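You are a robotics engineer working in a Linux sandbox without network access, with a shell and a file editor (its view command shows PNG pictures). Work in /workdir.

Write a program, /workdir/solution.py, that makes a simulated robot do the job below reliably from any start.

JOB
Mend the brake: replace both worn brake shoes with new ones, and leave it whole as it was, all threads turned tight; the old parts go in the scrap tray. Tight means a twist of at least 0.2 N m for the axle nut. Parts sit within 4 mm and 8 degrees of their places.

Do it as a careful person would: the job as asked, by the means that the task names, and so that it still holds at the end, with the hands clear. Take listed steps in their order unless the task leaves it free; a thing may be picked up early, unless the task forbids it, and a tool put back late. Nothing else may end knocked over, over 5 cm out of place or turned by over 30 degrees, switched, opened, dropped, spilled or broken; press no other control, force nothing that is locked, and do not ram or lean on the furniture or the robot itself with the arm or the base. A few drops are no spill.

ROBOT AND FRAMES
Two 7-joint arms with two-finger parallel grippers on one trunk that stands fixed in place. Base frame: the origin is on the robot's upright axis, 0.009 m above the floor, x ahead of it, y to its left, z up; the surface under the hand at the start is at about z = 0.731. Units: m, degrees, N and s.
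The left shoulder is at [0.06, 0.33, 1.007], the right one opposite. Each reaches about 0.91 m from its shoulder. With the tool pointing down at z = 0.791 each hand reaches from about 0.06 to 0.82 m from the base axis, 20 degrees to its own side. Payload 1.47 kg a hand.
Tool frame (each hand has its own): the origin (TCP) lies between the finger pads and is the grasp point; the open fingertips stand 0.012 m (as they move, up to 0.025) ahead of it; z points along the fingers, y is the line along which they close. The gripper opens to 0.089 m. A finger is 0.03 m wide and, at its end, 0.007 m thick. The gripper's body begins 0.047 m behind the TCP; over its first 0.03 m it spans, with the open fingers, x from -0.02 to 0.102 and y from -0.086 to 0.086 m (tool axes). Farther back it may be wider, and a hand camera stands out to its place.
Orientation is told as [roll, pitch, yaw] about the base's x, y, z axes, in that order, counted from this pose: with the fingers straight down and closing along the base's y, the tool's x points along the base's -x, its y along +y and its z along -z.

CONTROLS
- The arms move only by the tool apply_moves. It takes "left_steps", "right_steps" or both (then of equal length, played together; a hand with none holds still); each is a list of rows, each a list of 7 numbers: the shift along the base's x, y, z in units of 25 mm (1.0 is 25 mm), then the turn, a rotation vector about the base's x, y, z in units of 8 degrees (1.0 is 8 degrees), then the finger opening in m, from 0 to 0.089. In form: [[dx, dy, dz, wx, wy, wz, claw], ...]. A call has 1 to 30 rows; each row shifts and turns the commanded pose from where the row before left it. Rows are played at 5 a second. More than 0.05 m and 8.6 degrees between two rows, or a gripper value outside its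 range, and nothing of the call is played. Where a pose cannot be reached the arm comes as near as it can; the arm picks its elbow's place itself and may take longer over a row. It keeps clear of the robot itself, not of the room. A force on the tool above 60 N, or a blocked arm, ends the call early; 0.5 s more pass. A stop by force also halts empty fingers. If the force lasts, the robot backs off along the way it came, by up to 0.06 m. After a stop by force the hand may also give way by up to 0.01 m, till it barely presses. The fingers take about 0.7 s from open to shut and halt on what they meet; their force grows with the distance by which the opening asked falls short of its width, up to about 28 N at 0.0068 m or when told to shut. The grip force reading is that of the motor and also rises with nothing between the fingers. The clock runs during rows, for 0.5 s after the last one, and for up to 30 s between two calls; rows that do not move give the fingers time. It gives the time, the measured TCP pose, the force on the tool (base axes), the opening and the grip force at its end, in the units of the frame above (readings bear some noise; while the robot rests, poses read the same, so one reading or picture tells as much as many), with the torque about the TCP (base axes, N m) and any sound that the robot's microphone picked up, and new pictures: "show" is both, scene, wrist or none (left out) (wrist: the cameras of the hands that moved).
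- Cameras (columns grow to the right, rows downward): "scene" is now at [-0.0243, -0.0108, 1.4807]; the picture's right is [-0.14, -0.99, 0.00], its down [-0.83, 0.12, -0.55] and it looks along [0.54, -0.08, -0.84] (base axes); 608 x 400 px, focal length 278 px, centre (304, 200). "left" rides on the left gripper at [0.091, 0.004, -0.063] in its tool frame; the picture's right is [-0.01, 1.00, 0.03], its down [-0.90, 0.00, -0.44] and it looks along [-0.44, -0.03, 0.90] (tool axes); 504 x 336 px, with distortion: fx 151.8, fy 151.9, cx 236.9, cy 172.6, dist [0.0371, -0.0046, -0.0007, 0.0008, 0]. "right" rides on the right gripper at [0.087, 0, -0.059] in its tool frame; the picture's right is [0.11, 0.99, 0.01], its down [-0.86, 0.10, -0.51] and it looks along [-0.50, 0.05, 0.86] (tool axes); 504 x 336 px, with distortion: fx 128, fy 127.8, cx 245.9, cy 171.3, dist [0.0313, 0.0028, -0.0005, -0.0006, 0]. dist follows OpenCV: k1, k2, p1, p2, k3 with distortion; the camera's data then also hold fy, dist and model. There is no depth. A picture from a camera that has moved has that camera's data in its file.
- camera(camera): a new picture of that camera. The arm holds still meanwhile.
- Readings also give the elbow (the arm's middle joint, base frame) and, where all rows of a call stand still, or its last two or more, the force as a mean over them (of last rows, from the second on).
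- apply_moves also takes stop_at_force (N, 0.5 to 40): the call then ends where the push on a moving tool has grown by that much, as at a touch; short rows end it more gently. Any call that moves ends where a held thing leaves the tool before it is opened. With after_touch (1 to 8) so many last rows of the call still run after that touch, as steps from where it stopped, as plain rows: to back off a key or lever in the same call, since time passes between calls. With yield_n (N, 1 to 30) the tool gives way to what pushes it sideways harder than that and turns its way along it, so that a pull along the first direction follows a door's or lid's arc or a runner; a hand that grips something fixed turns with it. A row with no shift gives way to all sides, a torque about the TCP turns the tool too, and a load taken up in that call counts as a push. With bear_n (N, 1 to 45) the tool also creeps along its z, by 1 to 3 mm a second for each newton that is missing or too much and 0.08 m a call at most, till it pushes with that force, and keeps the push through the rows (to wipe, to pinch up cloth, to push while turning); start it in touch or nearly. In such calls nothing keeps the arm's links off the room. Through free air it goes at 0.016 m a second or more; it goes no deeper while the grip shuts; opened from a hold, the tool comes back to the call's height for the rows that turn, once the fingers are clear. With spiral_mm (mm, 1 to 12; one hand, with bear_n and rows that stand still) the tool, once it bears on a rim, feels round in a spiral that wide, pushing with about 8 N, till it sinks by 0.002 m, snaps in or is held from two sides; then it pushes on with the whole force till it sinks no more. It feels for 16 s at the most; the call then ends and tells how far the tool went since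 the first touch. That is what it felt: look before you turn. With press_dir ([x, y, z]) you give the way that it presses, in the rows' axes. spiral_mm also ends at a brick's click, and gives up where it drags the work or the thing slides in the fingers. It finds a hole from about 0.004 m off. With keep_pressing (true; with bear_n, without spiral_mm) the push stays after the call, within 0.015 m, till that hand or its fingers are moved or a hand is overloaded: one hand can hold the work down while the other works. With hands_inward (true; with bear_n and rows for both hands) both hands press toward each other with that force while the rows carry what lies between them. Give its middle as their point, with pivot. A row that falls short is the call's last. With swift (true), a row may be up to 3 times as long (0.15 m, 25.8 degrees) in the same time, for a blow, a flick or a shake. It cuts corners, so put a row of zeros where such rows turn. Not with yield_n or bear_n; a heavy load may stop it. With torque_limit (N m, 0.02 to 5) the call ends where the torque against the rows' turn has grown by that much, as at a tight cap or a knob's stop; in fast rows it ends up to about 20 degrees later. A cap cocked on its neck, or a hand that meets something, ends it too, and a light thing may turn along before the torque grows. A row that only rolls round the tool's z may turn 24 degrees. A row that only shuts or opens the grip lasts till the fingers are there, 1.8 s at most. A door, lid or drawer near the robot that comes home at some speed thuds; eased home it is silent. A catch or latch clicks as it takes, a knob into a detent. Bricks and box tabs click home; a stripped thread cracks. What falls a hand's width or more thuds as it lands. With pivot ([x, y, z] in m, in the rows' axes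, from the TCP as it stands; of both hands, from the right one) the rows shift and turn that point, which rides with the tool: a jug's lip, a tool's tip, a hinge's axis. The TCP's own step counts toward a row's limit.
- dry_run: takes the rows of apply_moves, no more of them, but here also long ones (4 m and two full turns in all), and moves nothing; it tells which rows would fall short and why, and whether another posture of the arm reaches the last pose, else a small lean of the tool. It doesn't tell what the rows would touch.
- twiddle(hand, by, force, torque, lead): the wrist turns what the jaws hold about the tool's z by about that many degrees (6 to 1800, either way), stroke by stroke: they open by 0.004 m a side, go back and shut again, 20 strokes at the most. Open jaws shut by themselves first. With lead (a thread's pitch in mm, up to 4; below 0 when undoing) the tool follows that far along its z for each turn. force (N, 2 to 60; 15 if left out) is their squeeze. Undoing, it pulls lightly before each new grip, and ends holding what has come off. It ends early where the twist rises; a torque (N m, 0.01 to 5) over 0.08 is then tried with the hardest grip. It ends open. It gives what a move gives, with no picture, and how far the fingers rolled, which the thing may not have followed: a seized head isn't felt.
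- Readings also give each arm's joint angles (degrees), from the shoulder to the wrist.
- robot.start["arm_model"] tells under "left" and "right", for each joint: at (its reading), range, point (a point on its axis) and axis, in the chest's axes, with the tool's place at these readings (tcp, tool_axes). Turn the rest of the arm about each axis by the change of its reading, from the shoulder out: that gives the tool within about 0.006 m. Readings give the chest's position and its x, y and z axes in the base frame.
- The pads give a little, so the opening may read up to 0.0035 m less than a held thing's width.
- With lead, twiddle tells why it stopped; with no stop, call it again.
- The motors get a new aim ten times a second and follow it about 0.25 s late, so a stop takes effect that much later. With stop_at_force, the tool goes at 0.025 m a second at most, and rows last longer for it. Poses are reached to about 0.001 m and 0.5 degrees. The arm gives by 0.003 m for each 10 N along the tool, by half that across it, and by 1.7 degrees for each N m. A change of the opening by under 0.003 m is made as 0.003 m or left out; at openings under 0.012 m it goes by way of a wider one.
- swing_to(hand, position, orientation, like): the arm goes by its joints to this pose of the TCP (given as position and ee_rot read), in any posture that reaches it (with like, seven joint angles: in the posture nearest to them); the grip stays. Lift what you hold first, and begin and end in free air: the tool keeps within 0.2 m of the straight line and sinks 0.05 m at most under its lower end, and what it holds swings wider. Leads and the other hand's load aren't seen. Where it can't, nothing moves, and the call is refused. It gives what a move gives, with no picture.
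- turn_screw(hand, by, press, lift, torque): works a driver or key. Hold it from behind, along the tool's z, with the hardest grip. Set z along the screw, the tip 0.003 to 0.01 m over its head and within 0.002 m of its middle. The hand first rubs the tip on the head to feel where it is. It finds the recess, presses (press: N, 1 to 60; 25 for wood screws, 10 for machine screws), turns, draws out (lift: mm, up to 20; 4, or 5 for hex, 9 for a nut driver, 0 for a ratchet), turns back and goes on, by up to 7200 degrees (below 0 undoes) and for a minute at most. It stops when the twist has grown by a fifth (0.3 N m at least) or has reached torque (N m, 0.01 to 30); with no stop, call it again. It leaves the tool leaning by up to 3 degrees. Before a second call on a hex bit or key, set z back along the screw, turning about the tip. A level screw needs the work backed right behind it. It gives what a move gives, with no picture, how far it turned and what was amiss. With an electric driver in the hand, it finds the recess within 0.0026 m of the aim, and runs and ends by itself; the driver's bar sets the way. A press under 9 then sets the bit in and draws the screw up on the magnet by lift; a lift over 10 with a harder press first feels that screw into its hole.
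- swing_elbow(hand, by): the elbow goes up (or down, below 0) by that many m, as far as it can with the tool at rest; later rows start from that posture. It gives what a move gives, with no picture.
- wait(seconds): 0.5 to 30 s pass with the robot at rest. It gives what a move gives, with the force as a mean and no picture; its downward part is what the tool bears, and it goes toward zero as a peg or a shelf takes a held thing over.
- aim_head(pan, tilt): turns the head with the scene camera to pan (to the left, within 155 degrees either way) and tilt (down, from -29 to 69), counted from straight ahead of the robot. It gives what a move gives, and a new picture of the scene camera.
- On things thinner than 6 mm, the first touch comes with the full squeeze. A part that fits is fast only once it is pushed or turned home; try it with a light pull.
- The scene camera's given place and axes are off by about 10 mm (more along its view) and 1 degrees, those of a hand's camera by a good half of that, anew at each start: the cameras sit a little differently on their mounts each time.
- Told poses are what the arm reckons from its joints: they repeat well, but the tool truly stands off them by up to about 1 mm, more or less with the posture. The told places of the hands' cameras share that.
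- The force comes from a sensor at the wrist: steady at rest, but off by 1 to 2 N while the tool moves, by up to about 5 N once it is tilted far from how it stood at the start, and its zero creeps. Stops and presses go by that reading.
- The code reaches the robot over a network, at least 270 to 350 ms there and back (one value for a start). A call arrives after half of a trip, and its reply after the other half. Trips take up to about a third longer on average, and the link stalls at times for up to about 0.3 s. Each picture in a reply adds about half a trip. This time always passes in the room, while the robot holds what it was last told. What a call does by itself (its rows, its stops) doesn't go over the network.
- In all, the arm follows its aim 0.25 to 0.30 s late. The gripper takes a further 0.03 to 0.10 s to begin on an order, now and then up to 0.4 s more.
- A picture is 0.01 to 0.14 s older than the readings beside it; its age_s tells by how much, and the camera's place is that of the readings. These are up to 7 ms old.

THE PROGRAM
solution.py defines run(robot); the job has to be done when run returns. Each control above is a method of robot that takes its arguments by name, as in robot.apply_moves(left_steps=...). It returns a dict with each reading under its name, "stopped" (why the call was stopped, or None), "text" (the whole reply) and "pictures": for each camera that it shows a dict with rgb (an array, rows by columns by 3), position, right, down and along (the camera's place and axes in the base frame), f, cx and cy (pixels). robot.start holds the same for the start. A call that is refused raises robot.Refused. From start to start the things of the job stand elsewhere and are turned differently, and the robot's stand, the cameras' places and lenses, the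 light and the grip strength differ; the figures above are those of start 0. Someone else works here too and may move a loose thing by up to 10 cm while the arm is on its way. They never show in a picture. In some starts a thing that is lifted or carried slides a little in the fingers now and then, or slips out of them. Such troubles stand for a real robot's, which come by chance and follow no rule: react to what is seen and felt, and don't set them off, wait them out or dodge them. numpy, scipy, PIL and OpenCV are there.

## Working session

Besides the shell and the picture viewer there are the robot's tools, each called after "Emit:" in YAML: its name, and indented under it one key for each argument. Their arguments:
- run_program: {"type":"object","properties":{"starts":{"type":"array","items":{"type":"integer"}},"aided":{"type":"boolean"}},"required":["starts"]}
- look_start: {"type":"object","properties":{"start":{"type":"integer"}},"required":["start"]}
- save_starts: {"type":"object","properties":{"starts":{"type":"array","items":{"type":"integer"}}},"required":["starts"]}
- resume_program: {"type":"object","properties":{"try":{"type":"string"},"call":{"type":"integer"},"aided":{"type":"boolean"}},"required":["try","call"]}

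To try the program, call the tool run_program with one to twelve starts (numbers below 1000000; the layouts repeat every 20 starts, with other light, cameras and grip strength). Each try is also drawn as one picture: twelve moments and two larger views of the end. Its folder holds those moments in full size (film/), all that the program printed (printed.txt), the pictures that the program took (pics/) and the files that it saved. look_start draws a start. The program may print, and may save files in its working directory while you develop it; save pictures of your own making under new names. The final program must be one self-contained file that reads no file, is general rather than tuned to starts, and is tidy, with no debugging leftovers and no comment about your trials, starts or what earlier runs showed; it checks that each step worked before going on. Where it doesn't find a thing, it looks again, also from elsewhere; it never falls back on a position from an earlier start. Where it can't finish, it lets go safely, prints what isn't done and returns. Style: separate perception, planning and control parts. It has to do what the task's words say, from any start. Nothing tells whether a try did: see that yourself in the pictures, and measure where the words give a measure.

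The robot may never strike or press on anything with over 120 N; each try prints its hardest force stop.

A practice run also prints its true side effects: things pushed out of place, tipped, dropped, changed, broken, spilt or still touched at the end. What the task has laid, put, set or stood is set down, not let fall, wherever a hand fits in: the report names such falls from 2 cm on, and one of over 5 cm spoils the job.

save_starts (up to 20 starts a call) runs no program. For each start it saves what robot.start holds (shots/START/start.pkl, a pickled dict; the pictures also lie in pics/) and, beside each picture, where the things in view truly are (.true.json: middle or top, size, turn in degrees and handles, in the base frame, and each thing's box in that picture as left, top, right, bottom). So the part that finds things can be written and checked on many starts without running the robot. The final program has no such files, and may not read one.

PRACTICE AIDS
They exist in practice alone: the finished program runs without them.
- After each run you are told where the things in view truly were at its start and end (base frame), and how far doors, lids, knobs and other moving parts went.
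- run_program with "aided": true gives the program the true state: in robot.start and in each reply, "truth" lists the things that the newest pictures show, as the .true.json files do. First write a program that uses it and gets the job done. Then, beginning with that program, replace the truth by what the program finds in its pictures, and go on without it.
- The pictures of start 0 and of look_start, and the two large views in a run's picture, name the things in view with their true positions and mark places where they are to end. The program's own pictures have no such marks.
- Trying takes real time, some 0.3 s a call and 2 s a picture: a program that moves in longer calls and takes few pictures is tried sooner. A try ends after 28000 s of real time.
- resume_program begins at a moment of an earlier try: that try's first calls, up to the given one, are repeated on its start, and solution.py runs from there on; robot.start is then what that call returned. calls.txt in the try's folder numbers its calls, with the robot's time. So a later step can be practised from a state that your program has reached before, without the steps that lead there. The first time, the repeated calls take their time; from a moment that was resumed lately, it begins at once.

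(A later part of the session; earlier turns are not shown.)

Emit:
run_program:
  starts: [60,65,68,72,73,74,75,76,77,78,79,80]
  aided: true

```text
start 60: the program ran to its end; ended at 1578 s after 464 calls; force stops 0; side effects: none; picture: runs/038_start60/film.png
truly, at the start (base frame, m): new brake shoe middle [0.349, -0.26, 0.743], turned -124.0 degrees; new brake shoe middle [0.379, -0.156, 0.743], turned -112.0 degrees; ribbed alloy drum middle [0.483, 0.0, 0.797], turned -92.0 degrees; axle washer middle [0.483, 0.0, 0.83], turned -92.0 degrees; axle nut middle [0.483, 0.0, 0.84], turned 61.0 degrees; scrap top [0.485, 0.204, 0.735], turned -104.0 degrees; scrap tray middle [0.485, 0.204, 0.744], turned -104.0 degrees; cylinder barrel middle [0.336, -0.381, 0.77], turned -101.0 degrees; cylinder head middle [0.513, -0.348, 0.753], turned -82.0 degrees
truly, at the end (base frame, m): ribbed alloy drum middle [0.484, 0.001, 0.797], turned 179.0 degrees; axle washer middle [0.484, 0.001, 0.83], turned 179.0 degrees; axle nut middle [0.483, 0.0, 0.838], turned -21.0 degrees; worn brake shoe middle [0.495, 0.251, 0.746], turned -107.0 degrees; worn brake shoe middle [0.478, 0.163, 0.746], turned -109.0 degrees; scrap top [0.485, 0.204, 0.735], turned -104.0 degrees; head washer middle [0.333, -0.493, 0.762], turned -92.0 degrees; head washer middle [0.332, -0.541, 0.762], turned -92.0 degrees; cylinder barrel middle [0.336, -0.381, 0.77], turned -101.0 degrees; head washer middle [0.33, -0.589, 0.762], turned -92.0 degrees; spark plug middle [0.38, -0.59, 0.773], turned -92.0 degrees; reed valve middle [0.378, -0.686, 0.753], turned -92.0 degrees; cylinder head middle [0.513, -0.348, 0.753], turned -82.0 degrees
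[287 882s] SETBACK the new left shoe is not where it was
The brake

start 65: the program ran to its end; ended at 1295 s after 391 calls; force stops 0; side effects: none; picture: runs/038_start65/film.png
truly, at the start (base frame, m): new brake shoe middle [0.481, -0.27, 0.745], turned 139.0 degrees; new brake shoe middle [0.462, -0.156, 0.745], turned -95.0 degrees; ribbed alloy drum middle [0.48, -0.046, 0.796], turned -99.0 degrees; axle washer middle [0.48, -0.046, 0.827], turned -99.0 degrees; axle nut middle [0.48, -0.046, 0.836], turned -124.0 degrees; scrap top [0.498, 0.154, 0.737], turned -107.0 degrees; cylinder barrel middle [0.358, -0.43, 0.772], turned -64.0 degrees; cylinder head middle [0.502, -0.444, 0.756], turned -85.0 degrees; scrap tray middle [0.498, 0.154, 0.747], turned -107.0 degrees; dowel pin middle [0.321, -0.524, 0.758], turned -99.0 degrees; head washer middle [0.271, -0.517, 0.765], turned -99.0 degrees; dowel pin middle [0.313, -0.572, 0.758], turned -99.0 degrees; head washer middle [0.264, -0.564, 0.765], turned -99.0 degrees
truly, at the end (base frame, m): ribbed alloy drum middle [0.479, -0.045, 0.796], turned -99.0 degrees; axle washer middle [0.48, -0.046, 0.827], turned -69.0 degrees; axle nut middle [0.48, -0.046, 0.835], turned -81.0 degrees; worn brake shoe middle [0.483, 0.107, 0.749], turned -112.0 degrees; worn brake shoe middle [0.513, 0.203, 0.749], turned 80.0 degrees; scrap top [0.498, 0.154, 0.737], turned -107.0 degrees; head washer middle [0.271, -0.517, 0.765], turned -99.0 degrees; cylinder barrel middle [0.358, -0.43, 0.772], turned -64.0 degrees; head washer middle [0.264, -0.564, 0.765], turned -99.0 degrees; spark plug middle [0.306, -0.619, 0.776], turned -99.0 degrees; head washer middle [0.257, -0.612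, 0.765], turned -99.0 degrees; cylinder head middle [0.502, -0.444, 0.756], turned -85.0 degrees; reed valve middle [0.292, -0.714, 0.756], turned -99.0 degrees
The brake

start 68: the program ran to its end; ended at 1400 s after 470 calls; force stops 0; side effects: none; picture: runs/038_start68/film.png
truly, at the start (base frame, m): new brake shoe middle [0.641, -0.199, 0.756], turned -83.0 degrees; new brake shoe middle [0.659, -0.059, 0.756], turned -93.0 degrees; ribbed alloy drum middle [0.655, 0.073, 0.81], turned -75.0 degrees; axle washer middle [0.655, 0.073, 0.844], turned -75.0 degrees; axle nut middle [0.655, 0.073, 0.855], turned -110.0 degrees; scrap top [0.612, 0.273, 0.748], turned -63.0 degrees; scrap tray middle [0.612, 0.273, 0.757], turned -63.0 degrees
truly, at the end (base frame, m): ribbed alloy drum middle [0.655, 0.074, 0.81], turned -76.0 degrees; axle washer middle [0.654, 0.073, 0.844], turned -51.0 degrees; axle nut middle [0.655, 0.073, 0.852], turned -163.0 degrees; worn brake shoe middle [0.594, 0.308, 0.76], turned 121.0 degrees; worn brake shoe middle [0.628, 0.235, 0.76], turned 121.0 degrees; scrap top [0.612, 0.273, 0.748], turned -63.0 degrees
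[399 1077s] SETBACK the fingers did not close on the axle nut
The brake

start 72: the program ran to its end; ended at 1258 s after 387 calls; force stops 0; side effects: none; picture: runs/038_start72/film.png
truly, at the start (base frame, m): new brake shoe middle [0.527, -0.206, 0.742], turned -107.0 degrees; new brake shoe middle [0.505, -0.109, 0.742], turned -81.0 degrees; ribbed alloy drum middle [0.449, 0.025, 0.794], turned -87.0 degrees; axle washer middle [0.449, 0.025, 0.826], turned -87.0 degrees; axle nut middle [0.449, 0.025, 0.837], turned -82.0 degrees; scrap top [0.434, 0.235, 0.735], turned -78.0 degrees; scrap tray middle [0.434, 0.235, 0.746], turned -78.0 degrees; brake leaflet middle [0.729, 0.036, 0.866], turned -74.0 degrees; cylinder barrel middle [0.356, -0.363, 0.769], turned -76.0 degrees; cylinder head middle [0.581, -0.333, 0.753], turned -62.0 degrees
truly, at the end (base frame, m): ribbed alloy drum middle [0.45, 0.025, 0.794], turned -87.0 degrees; axle washer middle [0.449, 0.024, 0.826], turned -27.0 degrees; axle nut middle [0.449, 0.025, 0.834], turned -137.0 degrees; worn brake shoe middle [0.442, 0.187, 0.746], turned -85.0 degrees; worn brake shoe middle [0.422, 0.284, 0.746], turned 105.0 degrees; scrap top [0.434, 0.235, 0.735], turned -78.0 degrees; head washer middle [0.341, -0.479, 0.762], turned -87.0 degrees; head washer middle [0.344, -0.527, 0.762], turned -87.0 degrees; head washer middle [0.347, -0.575, 0.762], turned -87.0 degrees; spark plug middle [0.397, -0.572, 0.773], turned -87.0 degrees; cylinder barrel middle [0.356, -0.363, 0.769], turned -76.0 degrees; reed valve middle [0.402, -0.668, 0.753], turned -87.0 degrees
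truly, parts that move: light switch rocker turns from -7 (shut) to 7 (open) degrees: 7 at the start, 7 to 7 on the way, 7 at the end
The brake

start 73: the program ran to its end; ended at 1286 s after 404 calls; force stops 0; side effects: none; picture: runs/038_start73/film.png
truly, at the start (base frame, m): new brake shoe middle [0.438, -0.237, 0.754], turned 64.0 degrees; new brake shoe middle [0.605, -0.101, 0.754], turned -75.0 degrees; ribbed alloy drum middle [0.538, -0.002, 0.805], turned -82.0 degrees; axle washer middle [0.538, -0.002, 0.836], turned -82.0 degrees; axle nut middle [0.538, -0.002, 0.845], turned -98.0 degrees; scrap top [0.517, 0.199, 0.746], turned -73.0 degrees; scrap tray middle [0.517, 0.199, 0.756], turned -73.0 degrees; cylinder barrel middle [0.529, -0.363, 0.785], turned -112.0 degrees
truly, at the end (base frame, m): ribbed alloy drum middle [0.538, -0.002, 0.805], turned -82.0 degrees; axle washer middle [0.538, -0.002, 0.836], turned 8.0 degrees; axle nut middle [0.538, -0.002, 0.843], turned 150.0 degrees; worn brake shoe middle [0.5, 0.246, 0.758], turned -79.0 degrees; worn brake shoe middle [0.531, 0.149, 0.758], turned 111.0 degrees; scrap top [0.517, 0.199, 0.746], turned -73.0 degrees; head washer middle [0.472, -0.513, 0.774], turned -82.0 degrees; head washer middle [0.478, -0.561, 0.774], turned -82.0 degrees; head washer middle [0.485, -0.609, 0.774], turned -82.0 degrees; dowel pin middle [0.521, -0.507, 0.767], turned -82.0 degrees; dowel pin middle [0.528, -0.554, 0.767], turned -82.0 degrees; cylinder barrel middle [0.529, -0.363, 0.785], turned -112.0 degrees; spark plug middle [0.534, -0.602, 0.785], turned -82.0 degrees
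The brake

start 74: the program ran to its end; ended at 1835 s after 579 calls; force stops 0; side effects: none; picture: runs/038_start74/film.png
truly, at the start (base frame, m): new brake shoe middle [0.48, -0.248, 0.754], turned -90.0 degrees; new brake shoe middle [0.425, -0.14, 0.754], turned -68.0 degrees; ribbed alloy drum middle [0.452, 0.007, 0.809], turned -89.0 degrees; axle washer middle [0.452, 0.007, 0.842], turned -89.0 degrees; axle nut middle [0.452, 0.007, 0.852], turned -3.0 degrees; scrap top [0.441, 0.219, 0.746], turned -92.0 degrees; scrap tray middle [0.441, 0.219, 0.756], turned -92.0 degrees; cylinder barrel middle [0.328, -0.385, 0.782], turned -85.0 degrees; brake leaflet middle [0.761, 0.072, 0.885], turned -94.0 degrees
truly, at the end (base frame, m): ribbed alloy drum middle [0.452, 0.007, 0.809], turned -89.0 degrees; axle washer middle [0.451, 0.007, 0.842], turned -84.0 degrees; axle nut middle [0.452, 0.007, 0.85], turned 53.0 degrees; worn brake shoe middle [0.443, 0.267, 0.758], turned -88.0 degrees; worn brake shoe middle [0.442, 0.167, 0.758], turned 89.0 degrees; scrap top [0.441, 0.219, 0.746], turned -92.0 degrees; head washer middle [0.323, -0.492, 0.774], turned -89.0 degrees; head washer middle [0.324, -0.54, 0.774], turned -89.0 degrees; cylinder barrel middle [0.328, -0.385, 0.782], turned -85.0 degrees; head washer middle [0.325, -0.588, 0.774], turned -89.0 degrees; spark plug middle [0.375, -0.588, 0.785], turned -89.0 degrees; reed valve middle [0.377, -0.684, 0.764], turned -89.0 degrees; cylinder head middle [0.484, -0.404, 0.764], turned -104.0 degrees
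[389 1183s] SETBACK the fingers have lost the nut
The brake

start 75: the program ran to its end; ended at 1244 s after 403 calls; force stops 0; side effects: none; picture: runs/038_start75/film.png
truly, at the start (base frame, m): new brake shoe middle [0.643, -0.228, 0.757], turned -69.0 degrees; new brake shoe middle [0.593, -0.114, 0.757], turned -72.0 degrees; ribbed alloy drum middle [0.581, 0.011, 0.811], turned -79.0 degrees; axle washer middle [0.581, 0.011, 0.845], turned -79.0 degrees; axle nut middle [0.581, 0.011, 0.855], turned -137.0 degrees; scrap top [0.537, 0.211, 0.749], turned -80.0 degrees; cylinder barrel middle [0.554, -0.34, 0.786], turned -38.0 degrees; scrap tray middle [0.537, 0.211, 0.758], turned -80.0 degrees
truly, at the end (base frame, m): ribbed alloy drum middle [0.581, 0.011, 0.811], turned -80.0 degrees; axle washer middle [0.581, 0.011, 0.845], turned -49.0 degrees; axle nut middle [0.581, 0.011, 0.852], turned -44.0 degrees; worn brake shoe middle [0.529, 0.259, 0.761], turned -77.0 degrees; worn brake shoe middle [0.546, 0.161, 0.761], turned 98.0 degrees; scrap top [0.537, 0.211, 0.749], turned -80.0 degrees; head washer middle [0.539, -0.503, 0.777], turned -79.0 degrees; head washer middle [0.548, -0.55, 0.777], turned -79.0 degrees; head washer middle [0.557, -0.598, 0.777], turned -79.0 degrees; cylinder barrel middle [0.554, -0.34, 0.786], turned -38.0 degrees; dowel pin middle [0.588, -0.494, 0.769], turned -79.0 degrees; dowel pin middle [0.597, -0.541, 0.769], turned -79.0 degrees
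The brake

start 76: the program ran to its end; ended at 1280 s after 418 calls; force stops 0; side effects: none; picture: runs/038_start76/film.png
truly, at the start (base frame, m): new brake shoe middle [0.589, -0.192, 0.759], turned 100.0 degrees; new brake shoe middle [0.631, -0.068, 0.759], turned -67.0 degrees; ribbed alloy drum middle [0.559, 0.043, 0.81], turned -75.0 degrees; axle washer middle [0.559, 0.043, 0.842], turned -75.0 degrees; axle nut middle [0.559, 0.043, 0.851], turned -53.0 degrees; scrap top [0.511, 0.245, 0.752], turned -72.0 degrees; scrap tray middle [0.511, 0.245, 0.763], turned -72.0 degrees; cylinder barrel middle [0.552, -0.332, 0.789], turned -93.0 degrees
truly, at the end (base frame, m): ribbed alloy drum middle [0.56, 0.044, 0.81], turned -76.0 degrees; axle washer middle [0.56, 0.044, 0.842], turned 14.0 degrees; axle nut middle [0.559, 0.043, 0.849], turned -16.0 degrees; worn brake shoe middle [0.489, 0.209, 0.763], turned 110.0 degrees; worn brake shoe middle [0.498, 0.283, 0.763], turned 104.0 degrees; scrap top [0.511, 0.245, 0.752], turned -72.0 degrees; head washer middle [0.553, -0.472, 0.779], turned -75.0 degrees; head washer middle [0.565, -0.518, 0.779], turned -75.0 degrees; head washer middle [0.577, -0.565, 0.779], turned -75.0 degrees; cylinder barrel middle [0.552, -0.332, 0.789], turned -93.0 degrees
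The brake

start 77: the program ran to its end; ended at 1376 s after 417 calls; force stops 0; side effects: none; picture: runs/038_start77/film.png
truly, at the start (base frame, m): new brake shoe middle [0.435, -0.191, 0.75], turned -20.0 degrees; new brake shoe middle [0.532, -0.078, 0.75], turned -105.0 degrees; ribbed alloy drum middle [0.51, 0.09, 0.801], turned -81.0 degrees; axle washer middle [0.51, 0.09, 0.832], turned -81.0 degrees; axle nut middle [0.51, 0.09, 0.842], turned 62.0 degrees; scrap top [0.492, 0.29, 0.742], turned -73.0 degrees; cylinder barrel middle [0.5, -0.308, 0.777], turned -80.0 degrees; scrap tray middle [0.492, 0.29, 0.752], turned -73.0 degrees; head washer middle [0.454, -0.422, 0.77], turned -81.0 degrees; cylinder head middle [0.664, -0.278, 0.761], turned -124.0 degrees; dowel pin middle [0.503, -0.414, 0.763], turned -81.0 degrees; head washer middle [0.461, -0.469, 0.77], turned -81.0 degrees; brake leaflet middle [0.764, 0.035, 0.87], turned -88.0 degrees; dowel pin middle [0.511, -0.461, 0.763], turned -81.0 degrees
truly, at the end (base frame, m): ribbed alloy drum middle [0.509, 0.091, 0.801], turned -81.0 degrees; axle washer middle [0.509, 0.09, 0.832], turned -21.0 degrees; axle nut middle [0.51, 0.09, 0.84], turned 6.0 degrees; worn brake shoe middle [0.492, 0.248, 0.754], turned -80.0 degrees; worn brake shoe middle [0.478, 0.328, 0.754], turned 109.0 degrees; scrap top [0.492, 0.29, 0.742], turned -73.0 degrees; head washer middle [0.461, -0.469, 0.77], turned -81.0 degrees; head washer middle [0.454, -0.422, 0.77], turned -81.0 degrees; head washer middle [0.469, -0.517, 0.77], turned -81.0 degrees; spark plug middle [0.518, -0.509, 0.781], turned -81.0 degrees; cylinder barrel middle [0.5, -0.308, 0.777], turned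 -80.0 degrees; reed valve middle [0.534, -0.604, 0.761], turned -81.0 degrees; scrap tray middle [0.492, 0.29, 0.752], turned -73.0 degrees
[178 585s] SETBACK the worn left shoe slipped out of the fingers
The brake

start 78: the program ran to its end; ended at 1390 s after 450 calls; force stops 0; side effects: none; picture: runs/038_start78/film.png
truly, at the start (base frame, m): new brake shoe middle [0.683, -0.215, 0.743], turned 95.0 degrees; new brake shoe middle [0.623, -0.106, 0.743], turned -80.0 degrees; ribbed alloy drum middle [0.667, 0.009, 0.798], turned -81.0 degrees; axle washer middle [0.667, 0.009, 0.832], turned -81.0 degrees; axle nut middle [0.667, 0.009, 0.842], turned 108.0 degrees; scrap top [0.638, 0.222, 0.736], turned -84.0 degrees; scrap tray middle [0.638, 0.222, 0.746], turned -84.0 degrees
truly, at the end (base frame, m): ribbed alloy drum middle [0.668, 0.009, 0.798], turned -81.0 degrees; axle washer middle [0.667, 0.009, 0.832], turned -111.0 degrees; axle nut middle [0.667, 0.009, 0.839], turned 39.0 degrees; worn brake shoe middle [0.644, 0.272, 0.747], turned -79.0 degrees; worn brake shoe middle [0.643, 0.171, 0.747], turned 97.0 degrees; scrap top [0.638, 0.222, 0.736], turned -84.0 degrees
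The brake

start 79: the program ran to its end; ended at 1472 s after 462 calls; force stops 0; side effects: none; picture: runs/038_start79/film.png
truly, at the start (base frame, m): new brake shoe middle [0.605, -0.21, 0.756], turned 179.0 degrees; new brake shoe middle [0.439, -0.125, 0.756], turned -74.0 degrees; ribbed alloy drum middle [0.531, 0.028, 0.807], turned -86.0 degrees; axle washer middle [0.531, 0.028, 0.839], turned -86.0 degrees; axle nut middle [0.531, 0.028, 0.848], turned -96.0 degrees; scrap top [0.485, 0.238, 0.749], turned -69.0 degrees; cylinder barrel middle [0.494, -0.367, 0.784], turned -69.0 degrees; head washer middle [0.431, -0.477, 0.776], turned -86.0 degrees; scrap tray middle [0.485, 0.238, 0.759], turned -69.0 degrees; cylinder head middle [0.66, -0.38, 0.767], turned -109.0 degrees; head washer middle [0.435, -0.525, 0.776], turned -86.0 degrees; dowel pin middle [0.485, -0.522, 0.769], turned -86.0 degrees
truly, at the end (base frame, m): ribbed alloy drum middle [0.531, 0.028, 0.807], turned -85.0 degrees; axle washer middle [0.531, 0.028, 0.839], turned 125.0 degrees; axle nut middle [0.531, 0.028, 0.847], turned 160.0 degrees; worn brake shoe middle [0.465, 0.283, 0.76], turned -68.0 degrees; worn brake shoe middle [0.497, 0.198, 0.76], turned 108.0 degrees; scrap top [0.485, 0.238, 0.749], turned -69.0 degrees; head washer middle [0.431, -0.477, 0.776], turned -86.0 degrees; head washer middle [0.435, -0.525, 0.776], turned -86.0 degrees; head washer middle [0.438, -0.573, 0.776], turned -86.0 degrees; dowel pin middle [0.481, -0.474, 0.769], turned -86.0 degrees; dowel pin middle [0.485, -0.522, 0.769], turned -86.0 degrees; spark plug middle [0.488, -0.569, 0.787], turned -86.0 degrees; cylinder barrel middle [0.494, -0.367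, 0.784], turned -69.0 degrees; reed valve middle [0.495, -0.665, 0.767], turned -86.0 degrees
[348 1042s] SETBACK the washer slipped out of the fingers
[378 1117s] SETBACK the washer slipped out of the fingers
The brake

start 80: the program ran to its end; ended at 1446 s after 441 calls; force stops 0; side effects: none; picture: runs/038_start80/film.png
truly, at the start (base frame, m): new brake shoe middle [0.349, -0.26, 0.743], turned -124.0 degrees; new brake shoe middle [0.379, -0.156, 0.743], turned -112.0 degrees; ribbed alloy drum middle [0.483, 0.0, 0.797], turned -92.0 degrees; axle washer middle [0.483, 0.0, 0.83], turned -92.0 degrees; axle nut middle [0.483, 0.0, 0.84], turned 61.0 degrees; scrap top [0.485, 0.204, 0.735], turned -104.0 degrees; scrap tray middle [0.485, 0.204, 0.744], turned -104.0 degrees; cylinder barrel middle [0.336, -0.381, 0.77], turned -101.0 degrees; cylinder head middle [0.513, -0.348, 0.753], turned -82.0 degrees
truly, at the end (base frame, m): ribbed alloy drum middle [0.483, 0.0, 0.797], turned -93.0 degrees; axle washer middle [0.483, 0.001, 0.83], turned -62.0 degrees; axle nut middle [0.483, 0.0, 0.838], turned -3.0 degrees; worn brake shoe middle [0.497, 0.253, 0.746], turned -106.0 degrees; worn brake shoe middle [0.48, 0.165, 0.746], turned -109.0 degrees; scrap top [0.485, 0.204, 0.735], turned -104.0 degrees; head washer middle [0.333, -0.493, 0.762], turned -92.0 degrees; head washer middle [0.332, -0.541, 0.762], turned -92.0 degrees; cylinder barrel middle [0.336, -0.381, 0.77], turned -101.0 degrees; head washer middle [0.33, -0.589, 0.762], turned -92.0 degrees; spark plug middle [0.38, -0.59, 0.773], turned -92.0 degrees; reed valve middle [0.378, -0.686, 0.753], turned -92.0 degrees; cylinder head middle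 [0.513, -0.348, 0.753], turned -82.0 degrees
[290 872s] SETBACK the new left shoe slipped out of the fingers
The brake
```

```bash
cd /workdir; grep 'drum' runs/038_start60/trace.txt | grep -v ' missing  ' | cut -c1-200; echo; grep '^\[3[89][0-9] \|^\[4[0-9][0-9] \|^\[5[0-9][0-9] ' runs/038_start74/trace.txt | cut -c1-200; grep '^38[5-9] ' runs/038_start74/moves.txt | cut -c1-400 | sed 's/left joints allow[^]]*\]//'; echo; grep '^\[39[0-9] \|^\[4[01][0-9] ' runs/038_start68/trace.txt | cut -c1-200;  grep '^39[3-9] ' runs/038_start68/moves.txt | cut -c1-180
```

```text
[56 163s] parking == drum right cost 0.6  [ 527.7 -190.4  790.9] (0.5s)
[80 379s] parking == drum right cost 0.6  [ 527.7 -190.4  790.9] (0.5s)
[102 426s] parking == drum right cost 0.6  [ 527.7 -190.4  790.9] (0.5s)
[109 441s] confirm drum True ag [0.59, 0.59] moved [ 0.1 -0.2 -0.1] [0.  0.  0.1] err [ 0.   0.7 -0.6] yaw -91/-92.0 tilt 0/0 (0.6s)
[111 446s] confirm drum True ag [0.51, 0.51] moved [0.1 0.3 0. ] [0.  0.  0.1] err [ 0.1  1.  -0.5] yaw -91/-92.0 tilt 0/0 (0.6s)
[117 470s] follow drum None ag [0.52, 0.52] moved [-0.3  0.5  1. ] [-0.2  0.  -0.3] err [ 0.1  0.6 -0.1] yaw -92/-92.0 tilt 0/0 (1.6s)
[121 479s] feel set_down drum short 1.0 (0.0s)
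[124 483s] confirm drum True ag [0.56, 0.56] moved [ 1.  -0.3 -0.1] [-0.   0.   0.2] err [-0.4  0.3 -0.3] yaw -91/-92.0 tilt 0/0 (0.5s)
[369 1143s] fitting == drum right cost 0.0  [482.5   0.9 825.5] (0.4s)
[373 1150s] confirm drum True ag [0.63, 0.63] moved [ 0.  -0.2 -0.1] [0.  0.  0.1] err [-0.3  0.1 -0.4] yaw -91/-92.0 tilt 0/0 (0.5s)
[375 1156s] confirm drum True ag [0.56, 0.56] moved [ 0.  -0.  -0.1] [ 0.   0.  -0.2] err [-0.3  0.1 -0.5] yaw -91/-92.0 tilt 0/0 (0.4s)
[382 1179s] follow drum None ag [0.4, 0.43] moved [ 0.2  0.  -5.3] [0.7 0.7 4.6] err [-0.1  0.1  0.6] yaw -87/-92.0 tilt 1/0 (2.0s)
[386 1198s] feel lower drum short -4.0 (0.0s)
[389 1202s] confirm drum True ag [0.53, 0.54] moved [ 0.4 -0.4 -0. ] [ 0.   0.  -4.3] err [-0.1  1.1 -0.5] yaw -96/-96.0 tilt 0/0 (0.8s)

[380 1122s]    apply_moves l STOP touch [451.2   7.5 886.1] [-0.4, -0.5, -0.6] 0.0189 
[381 1124s]    apply_moves l STOP touch [451.5   7.6 884.2] [-1.0, -1.9, -0.4] 0.0189 
[382 1125s]    apply_moves l STOP touch [451.5   7.5 884.1] [-0.7, -2.0, 0.0] 0.0189 
[382 1125s] feel lower axle nut short 12.0 (0.0s)
[383 1142s] seek False [451.2   7.4 884.2] (0.0s)
[386 1146s]    apply_moves l STOP touch [455.6  18.3 886.7] [-0.5, 0.4, 0.4] 0.0189 
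[387 1148s]    apply_moves l STOP touch [454.8  17.6 886.8] [-0.6, 0.5, 0.5] 0.0189 
[387 1148s] feel lower axle nut short 16.6 (0.0s)
[388 1165s]    apply_moves l STOP it sank and bears again, or is held from two sides [462.9  30.  872.2] [0.3, 1.4, 0.6] 0.0189 
[388 1165s] seek True [462.9  30.  872.2] (0.0s)
[389 1183s]    twiddle l STOP the grip shut on nothing [472.6  25.5 868.8] [-0.4, 0.7, -0.8] 0.0 ([0.1, -1.4, -21.9], [-0.12, -0.08, -0.01])
[389 1183s] SETBACK the fingers have lost the nut
[389 1183s] PRINT Trying again: the fingers have lost the nut.
[403 1203s] locate axle nut True ag [0.51, 0.51] moved [ 49.3  -5.3 -33.7] [ 78.3 -82.6 109.8] err [0.2 0.2 0.6] yaw 28/-152.0 tilt 90/90 (10.6s)
[403 1203s] fitting == axle nut right cost 2.4 STOPOVER [ 443.2 -159.9  770.5] (2.2s)
[409 1229s] missing  [('tray', 0.51), ('worn r', 0.36), ('worn l', 0.41)] (0.2s)
[409 1229s] confirm axle nut True ag [0.58, 0.58] moved [ 0.1  0.2 -0.2] [ 0.  0. -0.] err [0.3 0.4 0.4] yaw 28/-152.0 tilt 90/90 (0.1s)
[411 1232s] confirm axle nut True ag [0.6, 0.63] moved [ 0.1  0.4 -0.3] [-0.   0.2 -0.1] err [0.4 0.8 0. ] yaw 28/-152.0 tilt 90/90 (0.2s)
[418 1256s] follow axle nut None ag [0.45, 0.51] moved [-0.1 -0.5  0.4] [-4.4 -6.9 -9.3] err [-1.7 -0.2 -0.4] yaw 161/-58.0 tilt 42/138 (0.3s)
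[421 1262s]    apply_moves r STOP touch [ 447.4 -162.4  770.1] [0.3, -0.2, 0.2] 0.0109 
[422 1264s]    apply_moves r STOP touch [ 447.4 -162.5  770.1] [0.2, -0.2, 0.4] 0.0109 
[422 1264s] feel set_down axle nut short 1.3 (0.0s)
[438 1290s] locate axle nut False ag [0.34, 0.34] moved [0. 0. 0.] [0. 0. 0.] err [0.7 3.  4.6] yaw 171/-53.0 tilt 42/180 (8.6s)
[448 1317s] locate axle nut True ag [0.37, 0.37] moved [-1.6 -3.  -4.9] [44.4  1.7 64.7] err [-0.9  0.  -0.3] yaw -114/-53.0 tilt 0/180 (8.2s)
[458 1344s] locate axle nut False ag [0.34, 0.35] moved [0. 0. 0.] [0. 0. 0.] err [-0.9  0.  -0.3] yaw -114/-53.0 tilt 0/180 (8.7s)
[468 1371s] locate axle nut True ag [0.4, 0.41] moved [ 0.2  0.7 -0. ] [-0.   0.  -4.5] err [-0.7  0.7 -0.3] yaw -118/-53.0 tilt 0/180 (9.9s)
[478 1400s] locate axle nut False ag [0.34, 0.34] moved [0. 0. 0.] [0. 0. 0.] err [-0.7  0.7 -0.3] yaw -118/-53.0 tilt 0/180 (9.4s)
[489 1429s] locate axle nut True ag [0.41, 0.41] moved [-1.  -0.5  0. ] [ 0.  -0.   9.9] err [-1.7  0.2 -0.3] yaw -108/-53.0 tilt 0/180 (9.8s)
[499 1457s] locate axle nut False ag [0.34, 0.34] moved [0. 0. 0.] [0. 0. 0.] err [-1.7  0.2 -0.3] yaw -108/-53.0 tilt 0/180 (7.8s)
[510 1484s] locate axle nut True ag [0.45, 0.45] moved [ 0.9  0.5 -0. ] [-0.  -0.  -4.6] err [-0.8  0.8 -0.3] yaw -113/-53.0 tilt 0/180 (10.2s)
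[521 1514s] locate axle nut False ag [0.34, 0.34] moved [0. 0. 0.] [0. 0. 0.] err [-0.8  0.8 -0.3] yaw -113/-53.0 tilt 0/180 (6.8s)
[531 1539s] locate axle nut True ag [0.45, 0.45] moved [-0.6 -0.7  0. ] [-0.  -0.   1.4] err [-1.4  0.1 -0.3] yaw -112/-53.0 tilt 0/180 (8.6s)
[541 1567s] locate axle nut True ag [0.35, 0.35] moved [0.3 0.3 0. ] [ 0.  -0.  -2.9] err [-1.1  0.4 -0.2] yaw -115/-53.0 tilt 0/180 (7.4s)
[541 1567s] fitting == axle nut right cost 0.1  [451.3   7.8 872.8] (0.3s)
[544 1579s] missing  [] (0.0s)
[544 1579s] confirm axle nut True ag [0.36, 0.36] moved [-0.3  0.7 -0. ] [ 0.  -0.  -0.2] err [-1.4  1.1 -0.3] yaw -115/-53.0 tilt 0/180 (0.1s)
[546 1585s] confirm axle nut True ag [0.46, 0.46] moved [0.1 0.  0. ] [-0.  -0.  -0.6] err [-1.4  1.1 -0.3] yaw -115/-53.0 tilt 0/180 (0.2s)
[555 1608s] follow axle nut None ag [0.31, 0.31] moved [0.8 0.2 0.2] [-0.2  0.4  0.4] err [-0.2  0.3 -1.1] yaw -29/32.0 tilt 1/180 (0.5s)
[555 1608s] sight_stand [-0.6  0.1 -0. ] (0.1s)
[557 1612s]    apply_moves r STOP touch [450.8   6.8 883.6] [0.7, 0.3, -0.1] 0.0192 
[558 1614s]    apply_moves r STOP touch [450.8   6.8 883.6] [0.5, 0.3, 0.3] 0.0192 
[558 1614s] feel lower axle nut short 11.8 (0.0s)
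[559 1631s] seek False [450.3   6.3 883. ] (0.0s)
[560 1662s]    twiddle r STOP  [450.4   6.5 880.2] [0.2, 0.0, 0.0] 0.0291 ([-1.1, 0.9, 177.1], [0.02, 0.01, 0.04])
[562 1702s]    twiddle r STOP  [450.7   6.9 877.1] [0.0, 0.1, -0.2] 0.0291 ([0.6, 0.4, 177.1], [0.01, -0.01, 0.03])
[564 1742s]    twiddle r STOP  [450.5   7.1 875.4] [0.2, -0.1, -0.2] 0.0291 ([0.8, 0.7, 176.6], [0.03, 0.02, 0.04])
[566 1782s]    twiddle r STOP  [450.5   7.2 872. ] [0.3, 0.0, -0.2] 0.0291 ([-1.0, 0.4, 176.4], [0.02, 0.03, 0.04])
[568 1818s]    twiddle r STOP the twist at the wrist rose to the torque asked for [450.8   7.2 870. ] [0.2, -0.3, -0.2] 0.0291 ([-0.5, 0.1, -94.4], [0.04, 0.02, 0.04])
[570 1821s] tighten 0.30 (0.0s)
[573 1824s] confirm axle nut True ag [0.42, 0.43] moved [-0.1 -0.8 -0. ] [ 0.  -0.  -0.1] err [-1.1 -0.6  0.5] yaw -126/53.0 tilt 0/180 (0.2s)
[578 1832s] missing  [('tray', 0.5), ('worn r', 0.39), ('worn l', 0.45)] (0.3s)
[578 1832s] PRINT The brake has its new shoes and is closed tight; the worn shoes lie in the scrap tray.
385 insert/move/_play apply_moves l rows 1 aim [451.4   9.5 893.3] pos [455.   18.6 887.3] rot [-0.7, 0.2, 121.5] J [ 36  11   3 117  -1  51 -19] F [-0.4, 0.4, -0.1] w 0.0189 | 
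386 feel/move/_play apply_moves l rows 17 aim [451.4   9.5 868.1] pos [455.6  18.3 886.7] rot [-0.7, 0.2, 121.5] J [ 36  11   3 117  -2  51 -19] F [-0.5, 0.4, 0.4] w 0.0189 |  stopped in row 4 (left hand): the force on the tool changed by as much as was asked; the commanded pose now lies on the row's line, as far along as the tool got
387 feel/move/_play apply_moves l rows 14 aim [451.4   9.5 868.1] pos [454.8  17.6 886.8] rot [-0.7, 0.4, 121.5] J [ 36  11   3 117  -1  51 -19] F [-0.6, 0.5, 0.5] w 0.0189 |  stopped in row 4 (left hand): the force on the tool changed by as much as was asked; the commanded pose now lies on the row's line, as far along as the tool got
388 lower/seek/_play apply_moves l rows 4 aim [454.8  17.6 886.8] pos [462.9  30.  872.2] rot [-0.1, 0.5, 122.4] J [ 34  12   3 118  -1  49 -20] F [0.3, 1.4, 0.6] w 0.0189 |  the left tool went since the first touch: [0.0071, 0.0122, -0.0144] stopped in row 4 (left hand): it sank and bears again, or is held from two sides; the commande
389 insert/screw_on/twiddle twiddle l rows 0 aim [462.9  30.  872.2] pos [472.6  25.5 868.8] rot [0.1, -1.4, -21.9] J [  17   15   21  117   -8   48 -160] F [-0.4, 0.7, -0.8] w 0.0 | fingers rolled: 140.0 strokes: 2 stopped: the grip shut on nothing

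[393 1064s] missing  [('worn l', 0.42)] (0.1s)
[393 1064s] confirm axle nut True ag [0.55, 0.57] moved [ 0.3 -0.7 -0. ] [-0.  -0.  -0.3] err [-0.8 -0.1 -0.3] yaw -50/69.0 tilt 0/0 (0.1s)
[395 1070s] confirm axle nut True ag [0.61, 0.61] moved [-0.2  0.4  0. ] [0.  0.  0.7] err [-1.1  0.3 -0.3] yaw -49/69.0 tilt 0/0 (0.2s)
[399 1077s] SETBACK the fingers did not close on the axle nut
[399 1077s] PRINT Trying again: the fingers did not close on the axle nut.
[413 1100s] locate axle nut True ag [0.56, 0.56] moved [ 35.2 -43.2   0.1] [-0.  -0.  57.8] err [ 0.1 -0.9 -0.2] yaw 9/69.0 tilt 0/0 (9.2s)
394 feel/move/_play apply_moves l rows 23 aim [525.2 -33.1 798.9] pos [524.8 -32.1 798. ] rot [0.0, 0.1, 160.3] J [38 34  0 98  0 47 18] F [-1.2, -0.4, 0.8] w 0.0405 | left joints 
396 pick_up/move/_play apply_moves l rows 1 aim [524.9 -32.7 799.9] pos [524.6 -32.2 799.2] rot [0.0, 0.1, 160.8] J [38 34  0 98  0 47 19] F [-1.2, -0.4, 0.7] w 0.0405 | left joint
397 feel/move/_play apply_moves l rows 10 aim [524.9 -32.7 771.9] pos [524.2 -32.4 771.4] rot [0.0, 0.1, 160.8] J [38 37  0 99  0 44 19] F [-1.2, -0.4, 0.8] w 0.0405 | left joints 
398 pick_up/move/_play apply_moves l rows 1 aim [524.9 -32.7 772.4] pos [524.3 -32.4 771.7] rot [0.0, 0.1, 160.8] J [38 37  0 99  0 44 19] F [-1.2, -0.4, 0.7] w 0.0405 | left joint
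399 take/grip/_play apply_moves l rows 2 aim [524.9 -32.7 772.4] pos [524.3 -32.4 771.7] rot [0.0, 0.1, 160.8] J [38 37  0 99  0 44 19] F [-1.2, -0.5, 0.8] w 0.0 | left joints allo
```

```bash
cd /workdir; for d in runs/038_start*; do echo "$d $(grep -o 'scale [0-9.]*' $d/trace.txt) $(grep 'lower axle nut short' $d/trace.txt | sed 's/.*short//; s/(.*//' | tr '\n' ' ')"; grep -A1 'seek/' $d/moves.txt | sed 's/.* aim/aim/; s/\(left\|right\) joints allow[^]]*\]//; s/ J \[[^]]*\]//; s/the .* tool went since the first touch//; s/stopped in row.*it sank.*/SANK/' | cut -c1-220; done
```

```text
runs/038_start60 scale 0.996  12.6   13.1   13.3  
aim [483.9   0.5 873.2] pos [483.8   0.5 872.9] rot [-0.1, -0.2, 177.8] F [0.5, 0.4, 7.8] w 0.0188 |  : [-0.0001, 0.0001, -0.0003]
aim [483.3   0.7 881.6] pos [480.6   1.6 876.1] rot [-0.6, -0.7, 178.3] F [-0.2, 0.1, 0.8] w 0.0188 | 
--
aim [483.1   0.8 873.4] pos [483.9   0.8 873.1] rot [-0.9, -2.1, 178.6] F [0.5, -1.4, 7.4] w 0.0188 |  : [0.0008, -0.0001, -0.0001]
aim [484.2   0.9 881.4] pos [482.3   2.9 876.6] rot [-0.4, -1.1, 178.6] F [-0.4, 0.3, 0.9] w 0.0188 | 
--
aim [483.7   0.3 873.5] pos [482.8   0.6 873.7] rot [0.7, 0.1, 178.3] F [1.0, 0.5, 0.6] w 0.0188 |  : [-0.0008, 0.0004, 0.0001] SANK
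aim [482.8   0.6 873.7] pos [484.    0.2 870.7] rot [-0.6, -0.2, -2.1] F [0.0, 0.2, 1.0] w 0.0288 | fingers rolled: 540.0 strokes: 4
runs/038_start65 scale 0.938  11.3  
aim [479.5 -44.5 867.8] pos [479.1 -44.1 867.3] rot [-0.9, 1.5, 111.8] F [0.0, -1.0, 0.5] w 0.0176 |  : [-0.0004, 0.0004, -0.0005] SANK
aim [479.1 -44.1 867.3] pos [479.6 -45.7 864.6] rot [-0.8, 1.2, 111.5] F [-0.4, -0.4, 0.1] w 0.028 | fingers rolled: 540.0 strokes: 5
runs/038_start68 scale 1.005  11.8  
aim [652.7  72.8 886.4] pos [652.1  73.1 885.6] rot [0.0, 1.3, -170.3] F [-7.3, 2.9, 12.6] w 0.0189 |  : [-0.0003, 0.0004, -0.0008]
aim [652.1  73.1 885.6] pos [654.8  74.4 882.8] rot [-0.4, -1.6, 9.8] F [-1.1, -0.2, 0.6] w 0.0292 | fingers rolled: 540.0 strokes: 4
runs/038_start72 scale 0.958  11.7  
aim [450.6  25.  867.5] pos [450.2  25.1 867. ] rot [0.6, 1.0, -176.5] F [1.3, -0.3, 6.3] w 0.018 |  : [-0.0004, 0.0001, -0.0004]
aim [450.2  25.1 867. ] pos [449.5  25.  865. ] rot [-1.0, -0.5, 3.3] F [0.3, -0.5, 0.5] w 0.0285 | fingers rolled: 540.0 strokes: 4
runs/038_start73 scale 0.937  10.0  
aim [538.5  -3.  876.5] pos [539.7  -2.3 874.7] rot [0.3, -1.2, -172.2] F [2.1, -0.2, -1.5] w 0.0176 |  : [0.0013, 0.0002, -0.0017] SANK
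aim [539.7  -2.3 874.7] pos [538.2  -2.8 872.2] rot [-0.1, 1.0, 7.4] F [0.2, 0.8, -0.8] w 0.0281 | fingers rolled: 540.0 strokes: 4
runs/038_start74 scale 1.003  12.5   14.7   12.0   16.6   11.8  
aim [451.4   6.7 884.6] pos [451.2   6.8 884.2] rot [-0.2, 0.7, 118.5] F [1.5, -1.8, 4.9] w 0.0189 |  : [-0.0002, 0.0001, -0.0004]
aim [451.2   7.6 893.2] pos [449.4   9.4 889.2] rot [0.4, -0.4, 120.8] F [-0.1, 0.7, -0.7] w 0.0189 | 
--
aim [450.    8.7 886.8] pos [451.6   6.7 884.2] rot [0.1, 0.2, 121.3] F [-3.8, 4.2, 11.4] w 0.0189 |  : [0.0005, -0.0016, -0.0026]
aim [451.4   8.3 893.3] pos [450.7   7.5 886.3] rot [0.1, 0.5, 121.3] F [1.0, -0.6, -0.4] w 0.0189 | 
--
aim [451.5   7.5 884.1] pos [451.2   7.4 884.2] rot [-1.0, 0.9, 120.6] F [-7.9, -9.2, 8.0] w 0.0189 |  : [-0.0005, 0.0, 0.0001]
aim [452.6   8.3 893.3] pos [455.4  17.  887.2] rot [-0.8, 0.2, 121.4] F [-0.7, 0.1, -0.5] w 0.0189 | 
--
aim [454.8  17.6 886.8] pos [462.9  30.  872.2] rot [-0.1, 0.5, 122.4] F [0.3, 1.4, 0.6] w 0.0189 |  : [0.0071, 0.0122, -0.0144] SANK
aim [462.9  30.  872.2] pos [472.6  25.5 868.8] rot [0.1, -1.4, -21.9] F [-0.4, 0.7, -0.8] w 0.0 | fingers rolled: 140.0 strokes: 2 stopped: the grip shut on nothing
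--
aim [450.8   6.8 883.6] pos [450.3   6.3 883. ] rot [1.1, -1.3, -2.6] F [-0.4, -8.1, 9.0] w 0.0189 |  : [-0.0004, -0.0004, -0.0007]
aim [450.3   6.3 883. ] pos [450.4   6.5 880.2] rot [-1.1, 0.9, 177.1] F [0.2, 0.0, 0.0] w 0.0291 | fingers rolled: 540.0 strokes: 4
runs/038_start75 scale 0.993  9.6  
aim [581.5  11.1 884.7] pos [581.4  11.2 883.4] rot [0.1, -0.2, -168.3] F [9.8, -5.4, 2.4] w 0.0189 |  : [0.0, 0.0, -0.0011]
aim [581.4  11.2 883.4] pos [580.6  10.1 880.6] rot [0.8, 0.2, 11.9] F [0.4, -0.1, -0.1] w 0.0289 | fingers rolled: 540.0 strokes: 4
runs/038_start76 scale 0.939  8.6  
aim [559.5  43.2 879.3] pos [559.9  43.6 877.9] rot [0.3, -0.1, -165.6] F [2.3, -1.7, 0.0] w 0.0176 |  : [0.0005, 0.0002, -0.0015] SANK
aim [559.9  43.6 877.9] pos [558.9  43.3 876. ] rot [-0.6, 0.1, 14.1] F [0.6, -0.5, 0.1] w 0.028 | fingers rolled: 540.0 strokes: 4
runs/038_start77 scale 0.934  11.1  
aim [509.1  90.7 872.6] pos [509.8  90.7 869.8] rot [0.5, 0.0, -172.7] F [-1.0, -8.5, 7.9] w 0.0176 |  : [0.0009, 0.0001, -0.0029]
aim [509.8  90.7 869.8] pos [510.1  90.8 866.9] rot [-0.5, -0.1, 7.1] F [-0.3, 0.5, 0.0] w 0.0279 | fingers rolled: 540.0 strokes: 4
runs/038_start78 scale 1.002  12.7   14.9  
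aim [666.2   8.9 874.2] pos [666.   9. 874.] rot [0.5, 0.3, -171.5] F [3.4, -4.2, 7.6] w 0.0189 |  : [-0.0002, 0.0002, -0.0002]
aim [666.8   9.2 882.6] pos [666.1   9.  874. ] rot [0.2, 0.2, -171.6] F [2.9, -3.5, -0.2] w 0.0189 | 
--
aim [666.3   8.9 875.2] pos [665.4   9.3 875.2] rot [-0.6, 1.8, 176.9] F [0.9, -1.5, 0.9] w 0.0189 |  : [-0.0011, 0.0003, 0.0] SANK
aim [665.4   9.3 875.2] pos [667.    9.1 872.3] rot [0.5, -1.9, -3.6] F [0.0, -0.4, 0.2] w 0.0292 | fingers rolled: 540.0 strokes: 4
runs/038_start79 scale 0.950  11.0  
aim [529.7  28.8 879.8] pos [529.3  28.4 879.3] rot [-0.6, 0.9, -176.1] F [-0.1, 1.5, -0.8] w 0.018 |  : [-0.0003, -0.0004, -0.0004] SANK
aim [529.3  28.4 879.3] pos [529.6  28.3 875.5] rot [-0.8, 0.6, -176.6] F [-0.4, 0.7, -0.8] w 0.028 | fingers rolled: 540.0 strokes: 5
runs/038_start80 scale 0.996  12.1  
aim [482.6   0.  871.7] pos [482.1   0.2 871.4] rot [0.1, 1.8, 177.9] F [0.4, -0.6, 0.0] w 0.0187 |  : [-0.0005, 0.0002, -0.0003] SANK
aim [482.1   0.2 871.4] pos [482.7   0.4 868.8] rot [-0.6, -1.3, -1.9] F [-0.4, 0.1, 0.3] w 0.0288 | fingers rolled: 540.0 strokes: 4
```

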